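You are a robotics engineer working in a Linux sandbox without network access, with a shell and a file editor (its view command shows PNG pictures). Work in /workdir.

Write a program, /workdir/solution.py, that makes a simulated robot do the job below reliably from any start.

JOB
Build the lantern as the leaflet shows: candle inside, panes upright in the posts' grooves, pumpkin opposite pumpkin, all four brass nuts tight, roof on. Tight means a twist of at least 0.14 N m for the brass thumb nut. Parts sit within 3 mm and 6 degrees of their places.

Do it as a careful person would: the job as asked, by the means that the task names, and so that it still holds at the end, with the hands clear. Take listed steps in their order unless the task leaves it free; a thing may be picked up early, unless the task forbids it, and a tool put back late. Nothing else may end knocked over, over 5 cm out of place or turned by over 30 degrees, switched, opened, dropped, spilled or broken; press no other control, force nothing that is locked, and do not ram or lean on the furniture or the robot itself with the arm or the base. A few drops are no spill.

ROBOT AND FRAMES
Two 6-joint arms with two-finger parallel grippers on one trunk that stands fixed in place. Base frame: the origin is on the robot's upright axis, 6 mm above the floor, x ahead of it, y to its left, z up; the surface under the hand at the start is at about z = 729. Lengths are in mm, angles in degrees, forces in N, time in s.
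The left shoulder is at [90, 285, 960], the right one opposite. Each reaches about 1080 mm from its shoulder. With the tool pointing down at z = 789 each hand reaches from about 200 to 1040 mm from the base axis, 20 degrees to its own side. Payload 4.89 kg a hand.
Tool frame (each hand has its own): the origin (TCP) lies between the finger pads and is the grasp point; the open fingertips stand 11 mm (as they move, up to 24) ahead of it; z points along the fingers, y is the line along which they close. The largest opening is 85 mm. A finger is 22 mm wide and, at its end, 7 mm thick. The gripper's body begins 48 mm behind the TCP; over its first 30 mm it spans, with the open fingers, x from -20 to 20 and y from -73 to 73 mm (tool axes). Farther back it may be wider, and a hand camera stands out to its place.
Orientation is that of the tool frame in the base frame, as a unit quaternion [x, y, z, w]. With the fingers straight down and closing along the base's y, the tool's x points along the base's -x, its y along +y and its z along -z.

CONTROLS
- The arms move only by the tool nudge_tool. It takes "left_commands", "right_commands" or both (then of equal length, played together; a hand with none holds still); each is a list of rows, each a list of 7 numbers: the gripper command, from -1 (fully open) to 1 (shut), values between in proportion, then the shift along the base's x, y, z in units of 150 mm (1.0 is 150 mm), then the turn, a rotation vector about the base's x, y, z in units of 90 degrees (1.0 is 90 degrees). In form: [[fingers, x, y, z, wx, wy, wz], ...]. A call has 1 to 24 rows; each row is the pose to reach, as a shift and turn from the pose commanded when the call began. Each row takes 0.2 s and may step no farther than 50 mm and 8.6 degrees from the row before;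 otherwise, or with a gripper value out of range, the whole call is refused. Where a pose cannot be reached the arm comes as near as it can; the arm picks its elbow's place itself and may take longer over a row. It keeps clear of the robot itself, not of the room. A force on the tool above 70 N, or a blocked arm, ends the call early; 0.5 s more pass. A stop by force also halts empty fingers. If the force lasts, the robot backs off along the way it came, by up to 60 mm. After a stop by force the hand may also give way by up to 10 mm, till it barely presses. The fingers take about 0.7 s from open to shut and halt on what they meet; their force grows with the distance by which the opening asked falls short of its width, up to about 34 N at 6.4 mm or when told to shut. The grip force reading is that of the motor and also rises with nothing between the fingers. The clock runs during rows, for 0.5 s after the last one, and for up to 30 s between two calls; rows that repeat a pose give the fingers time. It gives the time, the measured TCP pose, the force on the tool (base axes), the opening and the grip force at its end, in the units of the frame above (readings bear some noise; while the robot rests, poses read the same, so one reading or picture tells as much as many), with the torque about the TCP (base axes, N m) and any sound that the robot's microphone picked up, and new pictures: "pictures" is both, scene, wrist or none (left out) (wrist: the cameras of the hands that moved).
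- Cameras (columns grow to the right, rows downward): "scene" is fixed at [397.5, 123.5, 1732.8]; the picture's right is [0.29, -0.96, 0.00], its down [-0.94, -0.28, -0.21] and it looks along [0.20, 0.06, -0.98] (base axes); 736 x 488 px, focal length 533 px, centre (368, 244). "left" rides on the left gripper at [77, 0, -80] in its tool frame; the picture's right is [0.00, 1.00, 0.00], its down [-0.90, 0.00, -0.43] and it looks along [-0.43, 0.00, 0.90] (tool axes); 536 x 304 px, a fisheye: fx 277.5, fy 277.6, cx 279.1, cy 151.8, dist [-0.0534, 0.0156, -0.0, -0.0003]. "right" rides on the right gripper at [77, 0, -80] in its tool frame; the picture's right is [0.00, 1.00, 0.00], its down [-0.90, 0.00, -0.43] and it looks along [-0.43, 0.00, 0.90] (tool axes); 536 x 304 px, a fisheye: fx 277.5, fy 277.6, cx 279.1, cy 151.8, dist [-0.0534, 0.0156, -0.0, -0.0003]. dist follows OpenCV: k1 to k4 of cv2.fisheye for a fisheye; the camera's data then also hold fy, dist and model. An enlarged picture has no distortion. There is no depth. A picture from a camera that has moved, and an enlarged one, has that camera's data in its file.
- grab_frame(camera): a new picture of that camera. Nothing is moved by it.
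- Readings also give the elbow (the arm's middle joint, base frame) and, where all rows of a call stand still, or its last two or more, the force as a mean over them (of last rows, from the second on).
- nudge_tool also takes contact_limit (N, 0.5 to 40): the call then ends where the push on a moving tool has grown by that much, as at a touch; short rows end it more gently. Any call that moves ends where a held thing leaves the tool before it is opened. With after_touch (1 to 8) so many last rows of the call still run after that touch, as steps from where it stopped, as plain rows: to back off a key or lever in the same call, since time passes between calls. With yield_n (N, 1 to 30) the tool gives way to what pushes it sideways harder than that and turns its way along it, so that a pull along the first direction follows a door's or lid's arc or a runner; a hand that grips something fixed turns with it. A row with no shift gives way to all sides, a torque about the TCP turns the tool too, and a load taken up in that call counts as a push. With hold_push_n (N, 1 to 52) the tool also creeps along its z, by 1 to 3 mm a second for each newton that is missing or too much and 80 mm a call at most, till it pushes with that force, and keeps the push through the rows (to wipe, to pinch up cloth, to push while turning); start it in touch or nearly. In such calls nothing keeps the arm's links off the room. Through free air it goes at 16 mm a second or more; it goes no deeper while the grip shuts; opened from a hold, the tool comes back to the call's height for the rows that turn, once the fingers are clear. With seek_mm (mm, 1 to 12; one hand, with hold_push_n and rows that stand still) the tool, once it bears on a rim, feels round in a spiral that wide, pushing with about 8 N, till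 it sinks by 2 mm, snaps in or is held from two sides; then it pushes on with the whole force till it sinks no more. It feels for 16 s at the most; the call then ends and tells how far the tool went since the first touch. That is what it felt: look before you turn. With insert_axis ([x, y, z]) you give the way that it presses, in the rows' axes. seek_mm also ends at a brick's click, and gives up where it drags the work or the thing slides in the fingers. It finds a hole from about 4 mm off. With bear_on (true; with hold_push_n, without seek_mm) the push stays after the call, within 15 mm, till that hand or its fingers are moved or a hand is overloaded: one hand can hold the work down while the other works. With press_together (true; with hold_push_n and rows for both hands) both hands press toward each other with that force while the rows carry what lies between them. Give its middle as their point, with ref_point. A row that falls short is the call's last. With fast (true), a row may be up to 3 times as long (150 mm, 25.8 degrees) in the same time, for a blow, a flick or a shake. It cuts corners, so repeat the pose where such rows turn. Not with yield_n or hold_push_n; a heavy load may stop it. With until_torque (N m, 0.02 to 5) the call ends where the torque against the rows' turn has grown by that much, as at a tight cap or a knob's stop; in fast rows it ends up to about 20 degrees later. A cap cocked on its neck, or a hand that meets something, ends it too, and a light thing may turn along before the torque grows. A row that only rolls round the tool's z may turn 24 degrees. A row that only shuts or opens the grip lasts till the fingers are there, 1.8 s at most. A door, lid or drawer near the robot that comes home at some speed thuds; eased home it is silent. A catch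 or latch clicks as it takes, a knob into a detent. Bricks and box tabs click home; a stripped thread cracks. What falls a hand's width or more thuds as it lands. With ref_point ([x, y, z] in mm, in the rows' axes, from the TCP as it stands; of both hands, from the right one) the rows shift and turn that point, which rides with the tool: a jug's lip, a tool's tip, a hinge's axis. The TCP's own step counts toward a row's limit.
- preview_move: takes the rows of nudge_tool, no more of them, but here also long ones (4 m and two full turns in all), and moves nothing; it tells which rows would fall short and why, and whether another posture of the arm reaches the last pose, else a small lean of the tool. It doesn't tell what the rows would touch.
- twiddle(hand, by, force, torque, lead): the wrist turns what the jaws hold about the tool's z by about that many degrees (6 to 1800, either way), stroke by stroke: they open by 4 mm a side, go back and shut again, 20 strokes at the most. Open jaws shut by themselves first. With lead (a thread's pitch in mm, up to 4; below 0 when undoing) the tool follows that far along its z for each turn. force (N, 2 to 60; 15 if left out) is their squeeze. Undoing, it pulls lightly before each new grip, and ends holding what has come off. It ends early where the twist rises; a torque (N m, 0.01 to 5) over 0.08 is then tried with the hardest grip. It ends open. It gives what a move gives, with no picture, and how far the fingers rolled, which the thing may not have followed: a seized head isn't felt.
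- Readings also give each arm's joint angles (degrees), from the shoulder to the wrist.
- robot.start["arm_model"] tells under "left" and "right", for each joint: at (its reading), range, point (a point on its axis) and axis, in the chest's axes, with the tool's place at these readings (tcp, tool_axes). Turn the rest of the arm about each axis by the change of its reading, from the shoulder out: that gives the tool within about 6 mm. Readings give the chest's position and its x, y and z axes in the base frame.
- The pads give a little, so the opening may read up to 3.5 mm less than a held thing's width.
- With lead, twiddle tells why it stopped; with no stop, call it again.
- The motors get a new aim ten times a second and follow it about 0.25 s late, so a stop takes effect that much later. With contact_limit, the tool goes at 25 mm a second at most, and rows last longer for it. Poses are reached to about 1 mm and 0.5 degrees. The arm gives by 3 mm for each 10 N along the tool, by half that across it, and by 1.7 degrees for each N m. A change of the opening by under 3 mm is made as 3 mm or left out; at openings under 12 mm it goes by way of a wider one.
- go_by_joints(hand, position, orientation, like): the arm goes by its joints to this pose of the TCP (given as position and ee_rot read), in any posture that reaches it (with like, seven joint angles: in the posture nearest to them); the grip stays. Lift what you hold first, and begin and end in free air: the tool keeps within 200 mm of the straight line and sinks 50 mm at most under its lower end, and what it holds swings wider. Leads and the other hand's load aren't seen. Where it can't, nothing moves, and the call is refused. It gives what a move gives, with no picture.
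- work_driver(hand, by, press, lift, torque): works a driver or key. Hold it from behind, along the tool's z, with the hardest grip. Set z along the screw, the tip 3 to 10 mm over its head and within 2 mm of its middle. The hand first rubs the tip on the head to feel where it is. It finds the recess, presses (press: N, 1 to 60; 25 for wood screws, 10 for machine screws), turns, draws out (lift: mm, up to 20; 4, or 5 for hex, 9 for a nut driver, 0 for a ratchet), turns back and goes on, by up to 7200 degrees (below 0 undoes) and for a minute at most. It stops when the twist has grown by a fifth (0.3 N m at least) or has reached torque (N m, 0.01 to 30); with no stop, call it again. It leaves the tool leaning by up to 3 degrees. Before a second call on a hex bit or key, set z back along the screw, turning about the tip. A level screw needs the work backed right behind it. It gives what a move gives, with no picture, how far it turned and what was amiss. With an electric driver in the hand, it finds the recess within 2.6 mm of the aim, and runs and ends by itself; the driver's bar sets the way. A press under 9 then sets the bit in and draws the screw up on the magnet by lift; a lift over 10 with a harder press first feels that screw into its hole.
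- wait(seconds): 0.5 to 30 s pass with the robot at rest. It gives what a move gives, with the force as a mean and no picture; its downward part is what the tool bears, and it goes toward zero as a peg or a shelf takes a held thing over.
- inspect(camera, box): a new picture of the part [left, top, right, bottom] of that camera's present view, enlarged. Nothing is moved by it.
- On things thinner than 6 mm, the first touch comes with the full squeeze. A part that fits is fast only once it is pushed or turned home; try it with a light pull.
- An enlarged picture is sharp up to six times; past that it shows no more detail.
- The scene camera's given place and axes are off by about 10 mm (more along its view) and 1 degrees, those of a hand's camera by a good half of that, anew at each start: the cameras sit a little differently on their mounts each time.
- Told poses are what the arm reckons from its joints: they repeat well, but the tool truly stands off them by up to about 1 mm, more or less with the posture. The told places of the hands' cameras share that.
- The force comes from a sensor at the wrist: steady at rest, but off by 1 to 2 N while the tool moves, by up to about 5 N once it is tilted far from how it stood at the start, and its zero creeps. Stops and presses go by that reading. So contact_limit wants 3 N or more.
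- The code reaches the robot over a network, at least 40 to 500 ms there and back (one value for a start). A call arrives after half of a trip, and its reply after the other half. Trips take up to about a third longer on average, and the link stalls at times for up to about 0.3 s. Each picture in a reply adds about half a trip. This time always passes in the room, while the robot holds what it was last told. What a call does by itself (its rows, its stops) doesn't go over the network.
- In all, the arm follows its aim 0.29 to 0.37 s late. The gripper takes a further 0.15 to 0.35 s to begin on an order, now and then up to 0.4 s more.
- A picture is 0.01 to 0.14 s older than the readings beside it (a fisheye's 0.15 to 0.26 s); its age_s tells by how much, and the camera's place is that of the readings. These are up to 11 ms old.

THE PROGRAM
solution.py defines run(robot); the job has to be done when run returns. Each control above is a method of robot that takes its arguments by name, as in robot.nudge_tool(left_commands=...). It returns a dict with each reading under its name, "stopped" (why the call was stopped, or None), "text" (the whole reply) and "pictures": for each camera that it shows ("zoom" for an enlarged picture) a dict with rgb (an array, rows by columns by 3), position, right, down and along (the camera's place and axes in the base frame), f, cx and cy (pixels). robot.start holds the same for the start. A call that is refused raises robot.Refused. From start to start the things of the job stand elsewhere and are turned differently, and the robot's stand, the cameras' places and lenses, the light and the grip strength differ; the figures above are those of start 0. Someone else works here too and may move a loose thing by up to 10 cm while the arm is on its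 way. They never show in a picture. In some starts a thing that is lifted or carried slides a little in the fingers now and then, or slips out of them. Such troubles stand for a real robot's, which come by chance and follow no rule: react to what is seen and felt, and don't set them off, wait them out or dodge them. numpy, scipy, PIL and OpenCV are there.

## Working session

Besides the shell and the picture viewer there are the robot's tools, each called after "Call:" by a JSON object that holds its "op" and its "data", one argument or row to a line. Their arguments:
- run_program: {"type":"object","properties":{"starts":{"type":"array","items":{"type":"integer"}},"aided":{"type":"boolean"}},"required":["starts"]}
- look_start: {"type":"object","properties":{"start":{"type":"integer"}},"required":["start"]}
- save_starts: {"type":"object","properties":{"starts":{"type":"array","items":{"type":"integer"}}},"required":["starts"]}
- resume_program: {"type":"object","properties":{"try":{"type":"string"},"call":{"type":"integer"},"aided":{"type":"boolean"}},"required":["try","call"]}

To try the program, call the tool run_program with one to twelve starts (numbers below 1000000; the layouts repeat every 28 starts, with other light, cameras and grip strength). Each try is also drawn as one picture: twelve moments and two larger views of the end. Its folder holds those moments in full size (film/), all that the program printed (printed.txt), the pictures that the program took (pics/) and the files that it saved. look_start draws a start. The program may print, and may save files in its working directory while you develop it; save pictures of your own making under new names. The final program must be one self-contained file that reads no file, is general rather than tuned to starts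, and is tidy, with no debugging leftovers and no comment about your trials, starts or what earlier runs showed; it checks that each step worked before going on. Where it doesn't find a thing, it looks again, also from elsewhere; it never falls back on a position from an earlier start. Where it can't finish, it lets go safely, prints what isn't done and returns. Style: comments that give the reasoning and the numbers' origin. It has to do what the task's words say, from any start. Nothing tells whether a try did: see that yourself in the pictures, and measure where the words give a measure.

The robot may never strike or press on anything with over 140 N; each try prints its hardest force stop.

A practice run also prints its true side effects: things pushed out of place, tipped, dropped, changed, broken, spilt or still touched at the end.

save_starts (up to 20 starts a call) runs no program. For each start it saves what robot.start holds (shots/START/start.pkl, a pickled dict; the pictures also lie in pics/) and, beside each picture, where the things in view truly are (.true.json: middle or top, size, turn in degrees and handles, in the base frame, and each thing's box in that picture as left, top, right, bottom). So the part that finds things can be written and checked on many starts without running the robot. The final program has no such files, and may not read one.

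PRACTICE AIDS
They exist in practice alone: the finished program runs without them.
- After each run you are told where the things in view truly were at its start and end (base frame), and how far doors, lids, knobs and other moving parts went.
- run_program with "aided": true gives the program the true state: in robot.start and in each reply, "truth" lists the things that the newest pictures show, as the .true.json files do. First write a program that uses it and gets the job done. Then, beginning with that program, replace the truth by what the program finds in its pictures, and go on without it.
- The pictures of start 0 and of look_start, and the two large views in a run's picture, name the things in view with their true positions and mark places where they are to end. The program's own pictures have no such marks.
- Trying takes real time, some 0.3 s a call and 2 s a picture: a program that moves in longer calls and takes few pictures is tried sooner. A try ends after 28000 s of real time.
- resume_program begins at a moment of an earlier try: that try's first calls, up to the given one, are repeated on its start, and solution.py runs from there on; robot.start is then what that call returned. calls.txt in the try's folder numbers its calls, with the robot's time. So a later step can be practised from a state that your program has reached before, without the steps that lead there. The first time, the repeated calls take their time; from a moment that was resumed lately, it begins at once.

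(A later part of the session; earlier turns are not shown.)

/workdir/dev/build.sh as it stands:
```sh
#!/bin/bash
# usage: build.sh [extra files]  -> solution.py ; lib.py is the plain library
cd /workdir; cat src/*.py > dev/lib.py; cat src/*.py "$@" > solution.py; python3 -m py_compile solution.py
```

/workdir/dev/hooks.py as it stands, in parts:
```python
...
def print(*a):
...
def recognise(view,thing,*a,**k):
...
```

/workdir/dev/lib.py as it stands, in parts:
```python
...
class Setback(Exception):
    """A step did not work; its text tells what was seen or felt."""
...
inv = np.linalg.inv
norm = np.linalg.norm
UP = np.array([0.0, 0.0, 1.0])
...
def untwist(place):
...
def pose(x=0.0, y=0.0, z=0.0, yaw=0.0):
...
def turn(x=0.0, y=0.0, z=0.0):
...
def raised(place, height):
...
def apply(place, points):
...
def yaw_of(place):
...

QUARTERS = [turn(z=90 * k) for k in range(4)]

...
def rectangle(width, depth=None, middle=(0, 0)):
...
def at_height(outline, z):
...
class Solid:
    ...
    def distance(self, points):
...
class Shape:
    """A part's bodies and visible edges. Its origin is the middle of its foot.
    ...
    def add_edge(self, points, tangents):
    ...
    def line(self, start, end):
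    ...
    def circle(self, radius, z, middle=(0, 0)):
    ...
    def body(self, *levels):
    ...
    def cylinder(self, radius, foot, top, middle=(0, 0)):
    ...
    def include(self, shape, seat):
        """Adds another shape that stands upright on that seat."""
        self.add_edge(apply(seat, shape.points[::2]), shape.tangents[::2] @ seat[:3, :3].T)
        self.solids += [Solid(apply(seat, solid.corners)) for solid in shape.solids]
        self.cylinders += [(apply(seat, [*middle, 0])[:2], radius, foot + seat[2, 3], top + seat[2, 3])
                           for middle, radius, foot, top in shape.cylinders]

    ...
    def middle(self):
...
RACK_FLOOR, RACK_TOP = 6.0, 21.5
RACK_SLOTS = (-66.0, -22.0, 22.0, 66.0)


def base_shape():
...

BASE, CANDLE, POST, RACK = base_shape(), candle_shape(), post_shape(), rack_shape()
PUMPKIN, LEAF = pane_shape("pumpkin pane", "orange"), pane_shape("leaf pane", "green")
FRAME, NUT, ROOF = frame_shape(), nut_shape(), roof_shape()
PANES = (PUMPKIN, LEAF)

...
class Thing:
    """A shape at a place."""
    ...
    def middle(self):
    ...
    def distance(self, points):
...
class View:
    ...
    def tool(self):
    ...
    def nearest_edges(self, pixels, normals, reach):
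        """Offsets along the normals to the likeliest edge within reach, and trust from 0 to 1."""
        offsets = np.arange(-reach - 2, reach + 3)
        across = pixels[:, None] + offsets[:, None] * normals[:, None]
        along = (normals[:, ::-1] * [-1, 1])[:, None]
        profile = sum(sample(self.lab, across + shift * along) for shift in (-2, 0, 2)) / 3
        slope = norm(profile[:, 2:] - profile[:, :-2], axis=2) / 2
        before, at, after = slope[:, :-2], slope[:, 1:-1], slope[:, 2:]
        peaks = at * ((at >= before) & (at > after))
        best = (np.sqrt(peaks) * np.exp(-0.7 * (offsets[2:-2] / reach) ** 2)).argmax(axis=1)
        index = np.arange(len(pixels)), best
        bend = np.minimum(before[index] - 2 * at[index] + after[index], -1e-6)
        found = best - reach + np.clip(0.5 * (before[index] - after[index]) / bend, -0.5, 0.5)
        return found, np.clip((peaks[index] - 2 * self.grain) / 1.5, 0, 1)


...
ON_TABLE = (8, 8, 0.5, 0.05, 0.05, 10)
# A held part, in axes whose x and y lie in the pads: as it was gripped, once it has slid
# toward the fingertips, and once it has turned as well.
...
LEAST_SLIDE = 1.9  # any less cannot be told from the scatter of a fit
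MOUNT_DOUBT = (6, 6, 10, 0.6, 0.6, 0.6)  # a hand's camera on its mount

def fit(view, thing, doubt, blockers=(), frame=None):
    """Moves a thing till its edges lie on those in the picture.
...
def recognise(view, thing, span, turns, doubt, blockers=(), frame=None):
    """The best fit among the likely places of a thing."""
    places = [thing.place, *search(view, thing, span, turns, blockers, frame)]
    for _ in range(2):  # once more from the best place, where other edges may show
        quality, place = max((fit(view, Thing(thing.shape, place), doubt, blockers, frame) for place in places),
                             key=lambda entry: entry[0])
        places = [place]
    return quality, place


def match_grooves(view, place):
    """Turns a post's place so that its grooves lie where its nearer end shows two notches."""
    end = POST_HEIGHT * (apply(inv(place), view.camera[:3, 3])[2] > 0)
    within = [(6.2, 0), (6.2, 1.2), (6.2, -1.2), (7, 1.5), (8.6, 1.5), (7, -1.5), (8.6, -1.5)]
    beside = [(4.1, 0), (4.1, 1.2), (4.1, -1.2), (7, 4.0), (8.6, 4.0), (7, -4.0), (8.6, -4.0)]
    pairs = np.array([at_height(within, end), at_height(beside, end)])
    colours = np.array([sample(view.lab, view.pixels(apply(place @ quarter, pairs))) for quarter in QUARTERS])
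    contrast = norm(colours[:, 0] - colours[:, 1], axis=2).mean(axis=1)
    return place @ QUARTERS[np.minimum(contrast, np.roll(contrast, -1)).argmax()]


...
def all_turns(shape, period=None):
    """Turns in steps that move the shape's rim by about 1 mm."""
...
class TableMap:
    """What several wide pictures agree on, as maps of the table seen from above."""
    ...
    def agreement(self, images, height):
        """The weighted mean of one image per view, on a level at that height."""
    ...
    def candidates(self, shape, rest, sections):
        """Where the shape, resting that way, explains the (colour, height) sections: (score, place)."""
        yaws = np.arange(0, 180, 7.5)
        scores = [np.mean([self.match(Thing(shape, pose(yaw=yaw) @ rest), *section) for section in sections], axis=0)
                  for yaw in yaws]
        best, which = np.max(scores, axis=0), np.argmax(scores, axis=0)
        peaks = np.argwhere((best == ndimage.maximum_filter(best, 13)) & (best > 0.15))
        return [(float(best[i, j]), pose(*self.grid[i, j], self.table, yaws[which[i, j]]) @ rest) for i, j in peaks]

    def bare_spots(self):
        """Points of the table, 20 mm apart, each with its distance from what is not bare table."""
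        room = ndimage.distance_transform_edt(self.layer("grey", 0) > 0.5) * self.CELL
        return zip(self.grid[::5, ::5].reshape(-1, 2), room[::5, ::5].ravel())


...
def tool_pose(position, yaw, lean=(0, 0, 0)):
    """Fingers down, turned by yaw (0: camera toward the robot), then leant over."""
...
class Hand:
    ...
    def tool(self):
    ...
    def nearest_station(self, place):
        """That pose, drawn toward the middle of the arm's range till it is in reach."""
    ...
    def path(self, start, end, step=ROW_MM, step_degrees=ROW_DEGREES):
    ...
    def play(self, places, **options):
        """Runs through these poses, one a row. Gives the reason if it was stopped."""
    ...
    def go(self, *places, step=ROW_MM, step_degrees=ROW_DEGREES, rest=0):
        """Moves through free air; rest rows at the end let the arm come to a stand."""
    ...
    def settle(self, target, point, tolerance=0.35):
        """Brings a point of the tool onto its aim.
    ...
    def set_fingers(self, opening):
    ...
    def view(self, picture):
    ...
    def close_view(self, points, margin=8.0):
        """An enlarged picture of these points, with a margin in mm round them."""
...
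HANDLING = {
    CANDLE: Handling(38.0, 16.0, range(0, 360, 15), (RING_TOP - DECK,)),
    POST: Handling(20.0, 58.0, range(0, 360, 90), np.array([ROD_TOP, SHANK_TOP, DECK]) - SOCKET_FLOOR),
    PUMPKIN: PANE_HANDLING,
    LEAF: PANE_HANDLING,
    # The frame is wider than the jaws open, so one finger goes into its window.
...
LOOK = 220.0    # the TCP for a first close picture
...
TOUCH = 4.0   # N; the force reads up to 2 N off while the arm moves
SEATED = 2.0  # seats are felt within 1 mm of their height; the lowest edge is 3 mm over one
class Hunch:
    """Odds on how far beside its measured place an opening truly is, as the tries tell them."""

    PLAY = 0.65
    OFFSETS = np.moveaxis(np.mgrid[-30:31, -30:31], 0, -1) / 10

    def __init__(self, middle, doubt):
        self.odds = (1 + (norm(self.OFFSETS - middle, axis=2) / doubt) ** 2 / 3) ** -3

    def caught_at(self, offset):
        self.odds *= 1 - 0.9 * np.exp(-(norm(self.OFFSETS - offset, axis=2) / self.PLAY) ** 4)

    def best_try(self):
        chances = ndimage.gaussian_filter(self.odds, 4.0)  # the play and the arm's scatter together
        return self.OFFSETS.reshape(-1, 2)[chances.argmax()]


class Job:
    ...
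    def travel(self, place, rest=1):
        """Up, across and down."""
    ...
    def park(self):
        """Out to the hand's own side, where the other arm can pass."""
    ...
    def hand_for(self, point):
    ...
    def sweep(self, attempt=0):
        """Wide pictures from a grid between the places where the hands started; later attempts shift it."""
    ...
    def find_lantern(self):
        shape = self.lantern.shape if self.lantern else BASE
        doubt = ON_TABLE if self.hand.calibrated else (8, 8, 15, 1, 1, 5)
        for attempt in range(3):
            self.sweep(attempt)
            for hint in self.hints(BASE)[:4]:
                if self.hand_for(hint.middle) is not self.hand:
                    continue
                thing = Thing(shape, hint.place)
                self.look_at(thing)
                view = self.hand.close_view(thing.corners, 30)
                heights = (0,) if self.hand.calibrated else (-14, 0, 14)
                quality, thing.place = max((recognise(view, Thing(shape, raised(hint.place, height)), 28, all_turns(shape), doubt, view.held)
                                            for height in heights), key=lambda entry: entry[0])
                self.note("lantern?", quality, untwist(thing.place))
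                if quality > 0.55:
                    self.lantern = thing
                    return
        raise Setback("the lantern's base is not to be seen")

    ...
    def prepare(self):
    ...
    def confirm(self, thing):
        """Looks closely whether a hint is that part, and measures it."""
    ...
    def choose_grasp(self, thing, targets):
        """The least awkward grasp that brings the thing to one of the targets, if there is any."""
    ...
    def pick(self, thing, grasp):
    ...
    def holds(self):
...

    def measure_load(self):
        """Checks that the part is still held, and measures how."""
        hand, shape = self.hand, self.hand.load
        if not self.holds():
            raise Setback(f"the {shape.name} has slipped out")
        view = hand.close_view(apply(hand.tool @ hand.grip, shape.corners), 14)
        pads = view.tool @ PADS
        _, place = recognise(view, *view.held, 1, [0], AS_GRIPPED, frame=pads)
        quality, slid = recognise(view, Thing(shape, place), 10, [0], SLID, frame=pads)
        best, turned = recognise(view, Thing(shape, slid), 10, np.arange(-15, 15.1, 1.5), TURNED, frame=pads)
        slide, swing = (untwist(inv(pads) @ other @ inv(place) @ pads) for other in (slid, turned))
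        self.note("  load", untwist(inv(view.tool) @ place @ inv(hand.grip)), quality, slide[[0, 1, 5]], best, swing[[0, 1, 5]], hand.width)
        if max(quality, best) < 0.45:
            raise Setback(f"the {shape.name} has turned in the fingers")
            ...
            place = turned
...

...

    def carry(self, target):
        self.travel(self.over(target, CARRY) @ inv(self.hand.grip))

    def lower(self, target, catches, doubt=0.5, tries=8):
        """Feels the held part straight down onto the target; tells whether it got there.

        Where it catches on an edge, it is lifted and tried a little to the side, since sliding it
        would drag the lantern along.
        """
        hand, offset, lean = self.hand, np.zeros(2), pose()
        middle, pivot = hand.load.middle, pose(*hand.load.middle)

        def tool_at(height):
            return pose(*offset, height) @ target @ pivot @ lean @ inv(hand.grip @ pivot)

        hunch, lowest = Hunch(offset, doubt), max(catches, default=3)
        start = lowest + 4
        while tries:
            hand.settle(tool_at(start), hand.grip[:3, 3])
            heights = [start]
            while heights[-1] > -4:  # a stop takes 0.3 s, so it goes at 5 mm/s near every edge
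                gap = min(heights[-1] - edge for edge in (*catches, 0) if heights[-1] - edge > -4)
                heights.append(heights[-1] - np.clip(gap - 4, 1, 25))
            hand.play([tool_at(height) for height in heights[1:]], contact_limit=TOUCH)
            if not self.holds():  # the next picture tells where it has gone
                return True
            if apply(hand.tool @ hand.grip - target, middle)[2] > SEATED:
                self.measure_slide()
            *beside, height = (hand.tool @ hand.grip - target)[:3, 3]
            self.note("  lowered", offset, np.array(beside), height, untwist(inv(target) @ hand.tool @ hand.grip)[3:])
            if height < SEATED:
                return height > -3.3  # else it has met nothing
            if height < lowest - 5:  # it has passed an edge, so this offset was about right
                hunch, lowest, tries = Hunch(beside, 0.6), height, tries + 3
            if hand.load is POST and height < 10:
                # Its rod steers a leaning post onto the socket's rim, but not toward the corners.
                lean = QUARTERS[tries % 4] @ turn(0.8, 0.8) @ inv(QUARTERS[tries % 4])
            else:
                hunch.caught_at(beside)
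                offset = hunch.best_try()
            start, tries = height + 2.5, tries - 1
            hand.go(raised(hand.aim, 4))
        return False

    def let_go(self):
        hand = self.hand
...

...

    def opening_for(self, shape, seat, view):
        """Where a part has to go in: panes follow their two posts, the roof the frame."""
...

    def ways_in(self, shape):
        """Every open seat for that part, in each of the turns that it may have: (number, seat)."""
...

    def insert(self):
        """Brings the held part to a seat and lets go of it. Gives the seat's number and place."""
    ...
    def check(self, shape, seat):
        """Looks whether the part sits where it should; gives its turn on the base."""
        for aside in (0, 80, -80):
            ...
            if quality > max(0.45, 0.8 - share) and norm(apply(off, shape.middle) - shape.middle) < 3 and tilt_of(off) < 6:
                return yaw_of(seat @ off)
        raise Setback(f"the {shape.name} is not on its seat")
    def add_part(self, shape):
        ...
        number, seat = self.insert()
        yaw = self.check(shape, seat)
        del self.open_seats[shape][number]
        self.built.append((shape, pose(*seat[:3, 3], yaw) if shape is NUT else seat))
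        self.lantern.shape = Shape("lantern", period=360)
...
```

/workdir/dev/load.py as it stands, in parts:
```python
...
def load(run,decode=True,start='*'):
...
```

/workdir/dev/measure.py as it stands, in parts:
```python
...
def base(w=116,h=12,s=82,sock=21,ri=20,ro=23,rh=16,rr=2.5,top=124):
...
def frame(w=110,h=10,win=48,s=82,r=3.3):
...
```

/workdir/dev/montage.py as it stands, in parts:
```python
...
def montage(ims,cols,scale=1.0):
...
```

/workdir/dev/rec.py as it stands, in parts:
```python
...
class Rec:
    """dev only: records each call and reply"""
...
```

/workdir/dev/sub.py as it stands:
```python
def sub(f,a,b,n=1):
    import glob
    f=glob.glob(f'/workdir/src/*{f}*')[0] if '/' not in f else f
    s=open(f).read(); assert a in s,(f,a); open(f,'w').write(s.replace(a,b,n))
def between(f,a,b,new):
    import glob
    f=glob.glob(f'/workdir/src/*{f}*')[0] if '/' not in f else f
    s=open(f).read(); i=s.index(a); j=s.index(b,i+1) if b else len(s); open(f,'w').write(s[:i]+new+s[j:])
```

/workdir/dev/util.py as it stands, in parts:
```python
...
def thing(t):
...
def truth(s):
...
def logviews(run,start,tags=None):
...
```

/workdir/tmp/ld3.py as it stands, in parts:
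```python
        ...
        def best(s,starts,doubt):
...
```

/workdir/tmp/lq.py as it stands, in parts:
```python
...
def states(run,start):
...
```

View /workdir/tmp/m1.png

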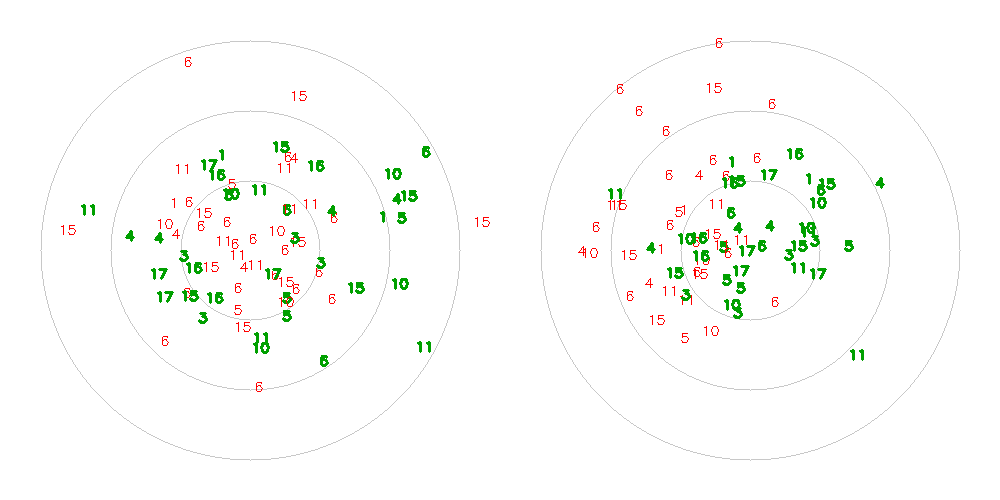

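```bash
cd /workdir && cp -r src tmp/src_020 && cat > tmp/e.py <<'E'
from sub import *
sub('10_','''BASE, CANDLE, POST, RACK =''','''def tip_shape():
    """What a rod shows over the frame."""
    shape = Shape("rod's tip", spacing=0.8)
    shape.cylinder(2.5, 0.0, 10.0)
    shape.circle(2.5, 0.0)
    shape.circle(2.5, 10.0)
    return shape


def leaflet_shape():
    """An A3 board that leans back along its x by 37 degrees, with the rules of its print."""
    shape = Shape("leaflet", spacing=15.0)
    sheet = pose(z=4) @ turn(y=37)
    for up in (0, 88, 176):
        shape.line(*apply(sheet, [(0, -210, up), (0, 210, up)]))
    for across in (-210, 0, 210):
        shape.line(*apply(sheet, [(0, across, 0), (0, across, 176)]))
    shape.body((rectangle(WALL + 4, 420, (WALL / 2 - 2, 0)), 0.0), (rectangle(6, 420, (WALL - 3, 0)), 242.0))
    return shape


BASE, CANDLE, POST, RACK =''')
sub('10_','''PANES = (PUMPKIN, LEAF)''','''TIP, LEAFLET = tip_shape(), leaflet_shape()
PANES = (PUMPKIN, LEAF)''')
sub('10_','''RACK_SLOTS = (-66.0, -22.0, 22.0, 66.0)
''','''RACK_SLOTS = (-66.0, -22.0, 22.0, 66.0)
WALL = 185.0         # behind the leaflet's foot
''')
sub('25_','''    def bare_spots(self):''','''    def locate(self, shape, yaws):
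        """Where a large thing's edges fall on edges in the pictures, and how well: (score, place)."""
        edges = [cv2.blur(np.max(view.edge_maps, axis=0), (3, 3)) for view in self.views]
        edges = [image - cv2.blur(image, (15, 15)) for image in edges]  # clutter counts for nothing
        heights = shape.points[:, 2].round()
        layers = {height: self.agreement(edges, height) for height in set(heights)}
        found = []
        for yaw in yaws:
            cells = (apply(pose(yaw=yaw), shape.points)[:, :2] / self.CELL).round().astype(int)
            scores = sum(np.roll(layers[height], -cell, (0, 1)) for height, cell in zip(heights, cells)) / len(cells)
            found.append((scores.max(), pose(*self.grid.reshape(-1, 2)[scores.argmax()], self.table, yaw)))
        return best(found)

    def bare_spots(self):''')
sub('10_','''QUARTERS = [''','''def best(options):
    """Of (score, ...) tuples, the one with the highest score."""
    return max(options, key=lambda option: option[0])


QUARTERS = [''')
sub('20_','''        best = (np.sqrt(peaks) * np.exp(-0.7 * (offsets[2:-2] / reach) ** 2)).argmax(axis=1)
        index = np.arange(len(pixels)), best''','''        peak = (np.sqrt(peaks) * np.exp(-0.7 * (offsets[2:-2] / reach) ** 2)).argmax(axis=1)
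        index = np.arange(len(pixels)), peak''')
sub('20_','found = best - reach','found = peak - reach')
sub('25_','''        best, which = np.max(scores, axis=0), np.argmax(scores, axis=0)
        peaks = np.argwhere((best == ndimage.maximum_filter(best, 13)) & (best > 0.15))
        return [(float(best[i, j]),''','''        top, which = np.max(scores, axis=0), np.argmax(scores, axis=0)
        peaks = np.argwhere((top == ndimage.maximum_filter(top, 13)) & (top > 0.15))
        return [(float(top[i, j]),''')
sub('25_','''        quality, place = max((fit(view, Thing(thing.shape, place), doubt, blockers, frame) for place in places),
                             key=lambda entry: entry[0])''','''        quality, place = best(fit(view, Thing(thing.shape, place), doubt, blockers, frame) for place in places)''')
E
PYTHONPATH=dev python3 tmp/e.py && dev/build.sh && cat > tmp/leaf2.py <<'E'
import sys; sys.path.insert(0,'/workdir/tmp')
from lq import *
import time
ims=[]
for run,start in [(20,s) for s in (5,6,7,8,9,10,11,12,14,15,16,17)]+[(16,s) for s in (1,2,3,4)]+[(15,0),(15,13)]:
    V=[v for v in logviews(run,start) if 'dist' in v.picture][:12]; S=states(run,start); st=S[min(S)]
    V[0].hand.mount_error=st['hands']['left']['mount_error']; M=TableMap(V,st['table']); t=time.time()
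    q,p=M.locate(LEAFLET,np.arange(-8,8.1,1)); print(start,f'{q:.2f}',untwist(p)[[0,1,5]],f'{time.time()-t:.1f}s',end=' | ')
    T=truth(start); lf=Thing(LEAFLET,p); d=sorted((lf.distance(t.skin).min(),t.shape.name) for t in T); print([(round(float(a)),b) for a,b in d[:2]], 'max x',max(apply(inv(p),t.middle)[0] for t in T).round())
    im=np.dstack([M.agreement([v.picture['rgb'][...,k].astype(np.float32) for v in V],0) for k in(2,1,0)]).clip(0,255).astype(np.uint8).copy()
    c=((apply(p,at_height(rectangle(WALL,420,(WALL/2,0)),0))[:,:2]-M.corner)/4)[:,::-1]
    cv2.polylines(im,[c.round().astype(np.int32)],True,(0,0,255)); ims.append(im[::-1,::-1][20:220].copy())
w=min(i.shape[1] for i in ims)
cv2.imwrite('tmp/m1.png',montage([i[:,:w] for i in ims],6,1))
E
python3 tmp/leaf2.py
```

```text
5 0.11 [802.05  67.58  -2.  ] 2.0s | [(26, 'roof'), (65, 'rack')] max x -64.0
6 0.09 [785.57  65.39   1.  ] 1.7s | [(29, 'nut'), (43, 'nut')] max x 84.0
7 0.09 [239.13 -65.53   4.  ] 1.8s | [(-10, 'nut'), (47, 'roof')] max x 577.0
8 0.11 [809.53  74.99  -4.  ] 1.8s | [(31, 'base'), (33, 'nut')] max x -52.0
9 0.11 [795.55 151.19   3.  ] 1.7s | [(37, 'post'), (42, 'roof')] max x -41.0
10 0.11 [804.44 190.64   2.  ] 1.8s | [(30, 'nut'), (48, 'candle')] max x 24.0
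11 0.08 [790.08  98.24   3.  ] 2.0s | [(20, 'candle'), (30, 'nut')] max x -21.0
12 0.10 [778.06 224.84   5.  ] 1.9s | [(16, 'rack'), (24, 'post')] max x 67.0
14 0.11 [808.51 256.86   3.  ] 1.9s | [(21, 'nut'), (33, 'candle')] max x -12.0
15 0.10 [790.19 174.17   1.  ] 1.9s | [(17, 'rack'), (36, 'leaf pane')] max x 40.0
16 0.09 [ 268.75 -403.46    3.  ] 1.9s | [(178, 'nut'), (184, 'roof')] max x 491.0
17 0.12 [778.62 196.79  -1.  ] 1.9s | [(34, 'candle'), (36, 'nut')] max x 27.0
1 0.12 [788.25  84.91   1.  ] 2.0s | [(30, 'rack'), (40, 'nut')] max x -60.0
2 0.09 [795.75 200.51  -2.  ] 1.8s | [(31, 'nut'), (41, 'roof')] max x -50.0
3 0.09 [808.01 269.31   5.  ] 1.8s | [(30, 'roof'), (55, 'rack')] max x -10.0
4 0.06 [783.4  202.51   8.  ] 1.9s | [(66, 'post'), (72, 'nut')] max x -20.0
0 0.12 [804.4  211.54   2.  ] 1.8s | [(21, 'post'), (34, 'nut')] max x -39.0
13 0.11 [806.79 157.37  -3.  ] 1.9s | [(17, 'roof'), (26, 'base')] max x 48.0
```

View /workdir/tmp/m1.png

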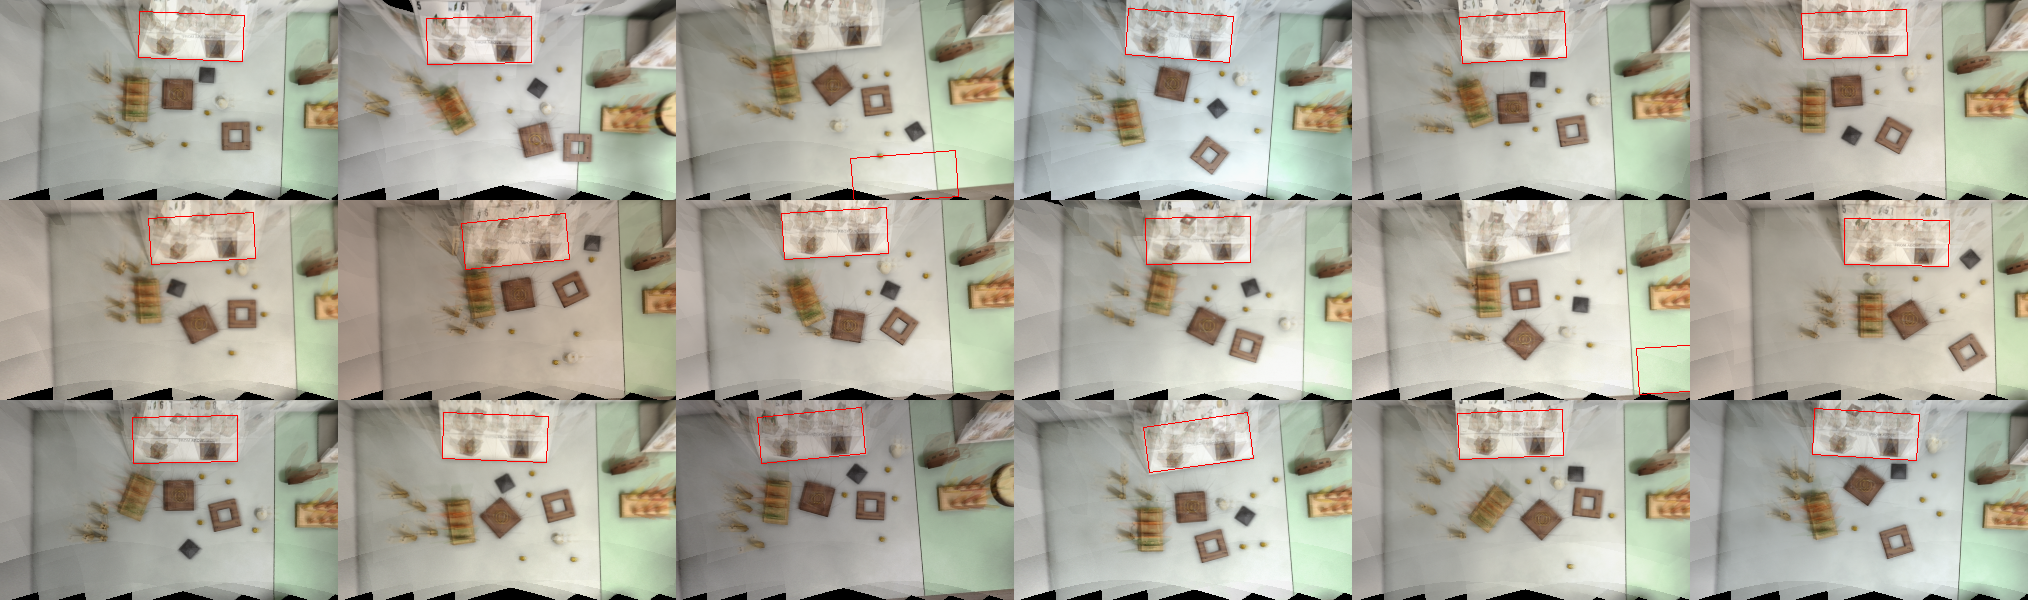

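```bash
cd /workdir && cat > tmp/e.py <<'E'
from sub import *
sub('25_',"layers = {height: self.agreement(edges, height) for height in set(heights)}","layers = {height: self.agreement(edges, height).clip(-0.1, 0.1) for height in set(heights)}")
between('25_','# A held part, in axes','MOUNT_DOUBT','''# A held part, in axes whose x and y lie in the pads, y downward: as it was gripped, once it
# has slid, and once it has been knocked.
AS_GRIPPED = (1.5, 0.05, 0.3, 0.3, 1, 0.02)
SLID = (0.05, 3, 0.3, 0.3, 1, 0.02)
KNOCKED = (3, 3, 0.3, 0.3, 1, 5)
''')
sub('25_','''def match_grooves''','''def pad_axes(view):
    across = np.cross(view.tool[:3, 1], UP) / norm(view.tool[:2, 1])
    axes = view.tool @ pose(z=12)
    axes[:3, :3] = np.c_[across, np.cross(view.tool[:3, 1], across), view.tool[:3, 1]]
    return axes


def fit_load(view, shifts, doubt, blockers=()):
    """The best fit of the held part, from each of these shifts between the pads."""
    (part,), pads = view.held, pad_axes(view)
    starts = (Thing(part.shape, pads @ pose(*shift) @ inv(pads) @ part.place) for shift in shifts)
    return best(fit(view, start, doubt, blockers, pads) for start in starts)


def fit_slide(view, blockers=()):
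    return fit_load(view, [(0, slide) for slide in np.arange(-3, 28, 1.5)], SLID, blockers)


def match_grooves''')
between('40_','    def measure_load(self):','    def carry(self','''    def view_load(self):
        hand = self.hand
        if not self.holds():
            raise Setback(f"the {hand.load.name} has slipped out")
        return hand.close_view(apply(hand.tool @ hand.grip, hand.load.corners), 14)

    def measure_load(self):
        """Checks that the part is still held, and measures how.

        One picture tells depth only to about 2 mm, so the simplest account that fits is taken.
        """
        view = self.view_load()
        quality, place = fit_load(view, [(across, 0) for across in range(-2, 3)], AS_GRIPPED)
        quality, place = best([(quality + 0.05, place), fit_slide(view)])
        free, knocked = recognise(view, Thing(view.load, place), 10, np.arange(-15, 16, 1.5), KNOCKED, frame=pad_axes(view))
        self.note("  load", untwist(inv(view.tool) @ place @ inv(view.grip)), quality, free, untwist(inv(place) @ knocked), self.hand.width)
        if free > quality and (quality < 0.5 or norm(untwist(inv(place) @ knocked)[3:]) > 1.5):
            quality, place = free, knocked
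        if quality < 0.45:
            raise Setback(f"the {view.load.name} has turned in the fingers")
        self.hand.grip = inv(view.tool) @ place

    def measure_slide(self):
        """A part that seems to stop short may only have slid down in the fingers."""
        view = self.view_load()
        (part,) = view.held
        quality, place = fit_slide(view, [self.lantern])
        slide = (part.place - place)[2, 3]
        self.note("  slide", quality, slide)
        if quality > 0.5 and abs(slide) > 0.9:  # any less is the scatter of a fit
            self.hand.grip = view.grip = inv(view.tool) @ raised(part.place, -slide)
        return view

    def follow_socket(self, view, target):
        """Where the socket under the held post is now: the post drags the base along by its rod."""
        seat = inv(self.lantern.place) @ target
        quality, place = recognise(view, Thing(BASE, self.lantern.place), 3, [0], (2, 2, 0.02, 0.005, 0.005, 0.5),
                                   view.held + self.parts())
        self.note("  socket", quality, (place @ seat - target)[:2, 3])
        if quality > 0.5:
            self.lantern.place = place
        return self.lantern.place @ seat

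''')
between('40_','    def lower(self','    def let_go','''    def lower(self, target, catches, doubt=0.5, tries=8):
        """Feels the held part straight down onto the target; tells whether it got there.

        Where it catches on an edge, it is lifted and tried a little to the side, since sliding it
        would drag the lantern along.
        """
        hand, offset = self.hand, np.zeros(2)

        def tool_at(height):
            return pose(*offset, height) @ target @ inv(hand.grip)

        def miss():
            return (hand.tool @ hand.grip - target)[:3, 3]

        hunch, lowest = Hunch(offset, doubt), max(catches, default=3)
        start = lowest + 4
        while tries:
            hand.settle(tool_at(start), hand.grip[:3, 3])
            heights = [start]
            while heights[-1] > -4:  # a stop takes 0.3 s, so it goes at 5 mm/s near every edge
                gap = min(heights[-1] - edge for edge in (*catches, 0) if heights[-1] - edge > -4)
                heights.append(heights[-1] - np.clip(gap - 4, 1, 25))
            hand.play([tool_at(height) for height in heights[1:]], contact_limit=TOUCH)
            view = self.measure_slide() if miss()[2] > SEATED or not self.holds() else None
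            height = miss()[2]
            self.note("  lowered", offset, miss()[:2], height, untwist(inv(target) @ hand.tool @ hand.grip)[3:])
            if height <= SEATED:
                return height > -3.3  # else it has met nothing
            on_rim = hand.load is POST and height < 6 < max(catches, default=0)
            if on_rim:
                target = self.follow_socket(view, target)
            if height < lowest - 5:  # it has passed an edge, so this offset was about right
                hunch = Hunch((0, 0), 0.3) if on_rim else Hunch(miss()[:2], 0.6)
                lowest, tries = height, max(tries, 10)
            hunch.caught_at(miss()[:2])
            offset, start, tries = hunch.best_try(), height + 2.5, tries - 1
            hand.go(raised(hand.aim, 4))
        return False

''')
sub('40_','PLAY = 0.65','PLAY = 0.55')
between('40_','    def opening_for','    def ways_in','''    def parts(self):
        return [Thing(shape, self.lantern.place @ seat) for shape, seat in self.built]

    def opening_for(self, shape, seat, view):
        """Where a part has to go in: panes follow their two posts, nuts their rod, the roof the frame."""
        target, parts, shifts = self.lantern.place @ seat, self.parts(), []
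        guide = POST if shape in PANES else FRAME if shape is ROOF else None
        guides = [part for part in parts if part.shape is guide and norm((part.middle - target[:3, 3])[:2]) < 50]
        for part in [Thing(TIP, target)] if shape is NUT else guides:
            if shape is NUT:
                quality, place = fit(view, part, (1, 1, 0.02, 0.02, 0.02, 0.02), view.held)
            else:
                blockers = [other for other in parts if other is not part] + [Thing(BASE, self.lantern.place)]
                quality, place = fit(view, part, (0.5, 0.5, 0.05, 0.4, 0.4, 1.5), blockers + view.held)
            shifts.append(apply(place - part.place, 2 * part.shape.middle)[:2].clip(-1.3, 1.3) * (quality > 0.5))
        self.note("  guides", *shifts)
        return pose(*np.mean(shifts, axis=0)) @ target if shifts else target

''')
sub('40_','''        yaw = self.check(shape, seat)
''','''        self.check(shape, seat)
''')
sub('40_','self.built.append((shape, pose(*seat[:3, 3], yaw) if shape is NUT else seat))','self.built.append((shape, seat))')
sub('40_','return yaw_of(seat @ off)','return')
sub('40_','''"""Looks whether the part sits where it should; gives its turn on the base."""''','''"""Looks whether the part sits where it should."""''')
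sub('10_','''        self.add_edge(apply(seat, shape.points[::2]), shape.tangents[::2] @ seat[:3, :3].T)
''','''        if shape is not NUT:  # a nut's edges lie wherever its thread has left them
            self.add_edge(apply(seat, shape.points[::2]), shape.tangents[::2] @ seat[:3, :3].T)
''')
sub('40_','''                quality, thing.place = max((recognise(view, Thing(shape, raised(hint.place, height)), 28, all_turns(shape), doubt, view.held)
                                            for height in heights), key=lambda entry: entry[0])''','''                quality, thing.place = best(recognise(view, Thing(shape, raised(hint.place, height)), 28,
                                                      all_turns(shape), doubt, view.held) for height in heights)''')
sub('10_','def best(options)','def best(options)')
E
PYTHONPATH=dev python3 tmp/e.py && dev/build.sh && sed -i 's/np.arange(-8,8.1,1)/np.arange(-14,14.1,1)/' tmp/leaf2.py && python3 tmp/leaf2.py | cut -d'|' -f1 | paste - - - 
cat > tmp/x.py <<'E'
NAMES={'grooved post':POST,'pumpkin pane':PUMPKIN,'leaf pane':LEAF,'battery candle':CANDLE,'lantern frame':FRAME,'lantern roof':ROOF,'brass thumb nut':NUT}
def run(robot):
    job=Job(Rec(robot)); job.prepare(); job.checkpoint(); hand=job.left
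    rng=np.random.default_rng(int(abs(job.lantern.place[1,3])*10))
    for shape in (CANDLE,POST,PUMPKIN,FRAME,NUT,NUT,ROOF):
        c=[t for t in job.loose if t.shape is shape and t.middle[0]<745 and job.hand_for(t.middle) is hand]
        if not c: continue
        t=c[rng.integers(len(c))]
        try:
            if not job.confirm(t): continue
            g=job.choose_grasp(t,[t.place])
            job.pick(t,g)
            mode=rng.random()
            if mode<.3:
                rows=hand.path(hand.aim,pose(*(job.lantern.place-hand.aim)[:2,3])@hand.aim,step=30)[:3]
                hand.opening=HANDLING[shape].opening+10; hand.play(rows)
            else:
                hand.go(raised(hand.aim,-rng.uniform(0,50))); hand.set_fingers(HANDLING[shape].opening+10)
            job.note('dropped',shape.name,mode)
        except Setback as e: print(e)
        job.let_go()
    job.checkpoint(); job.robot.tag='sweep'; job.sweep(); job.park(); T=job.robot.grab_frame(camera='scene')['truth']; job.robot.tag='odd'
    for t in T:
        if t['tilt']>3:
            c=np.array(t['centre']); job.note('ODD',t['name'],c-[0,0,job.table],t['tilt'])
            for dx,dy in((-40,0),(-20,110),(70,0),(-20,-110)):
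                job.travel(hand.nearest_station(tool_pose((min(c[0]+dx,750),c[1]+dy,job.table+LOOK),0))); hand.close_view(c+at_height(rectangle(110 if 'nut' not in t['name'] else 50),0))
    job.robot.tag=None; job.park(); job.checkpoint()
E
dev/build.sh dev/rec.py dev/hooks.py tmp/x.py; cp tmp/x.py tmp/drops.py
```

```text
5 0.06 [802.05  67.58  -2.  ] 2.2s 	6 0.06 [785.57  65.39   1.  ] 1.8s 	7 0.04 [839.13 242.47   6.  ] 1.8s 
8 0.07 [809.53  74.99  -4.  ] 1.8s 	9 0.06 [795.55 151.19   3.  ] 1.8s 	10 0.05 [804.44 190.64   1.  ] 2.0s 
11 0.04 [790.08  98.24   3.  ] 2.1s 	12 0.06 [778.06 224.84   5.  ] 1.9s 	14 0.06 [812.51 256.86   3.  ] 1.9s 
15 0.05 [790.19 174.17   1.  ] 2.0s 	16 0.04 [792.75 284.54  10.  ] 2.0s 	17 0.07 [778.62 196.79  -1.  ] 1.9s 
1 0.06 [788.25  84.91   1.  ] 1.9s 	2 0.05 [799.75 200.51  -2.  ] 1.8s 	3 0.05 [808.01 269.31   4.  ] 1.8s 
4 0.04 [779.4  202.51  10.  ] 1.9s 	0 0.07 [804.4  211.54   1.  ] 1.9s 	13 0.06 [806.79 157.37  -3.  ] 1.9s 
```

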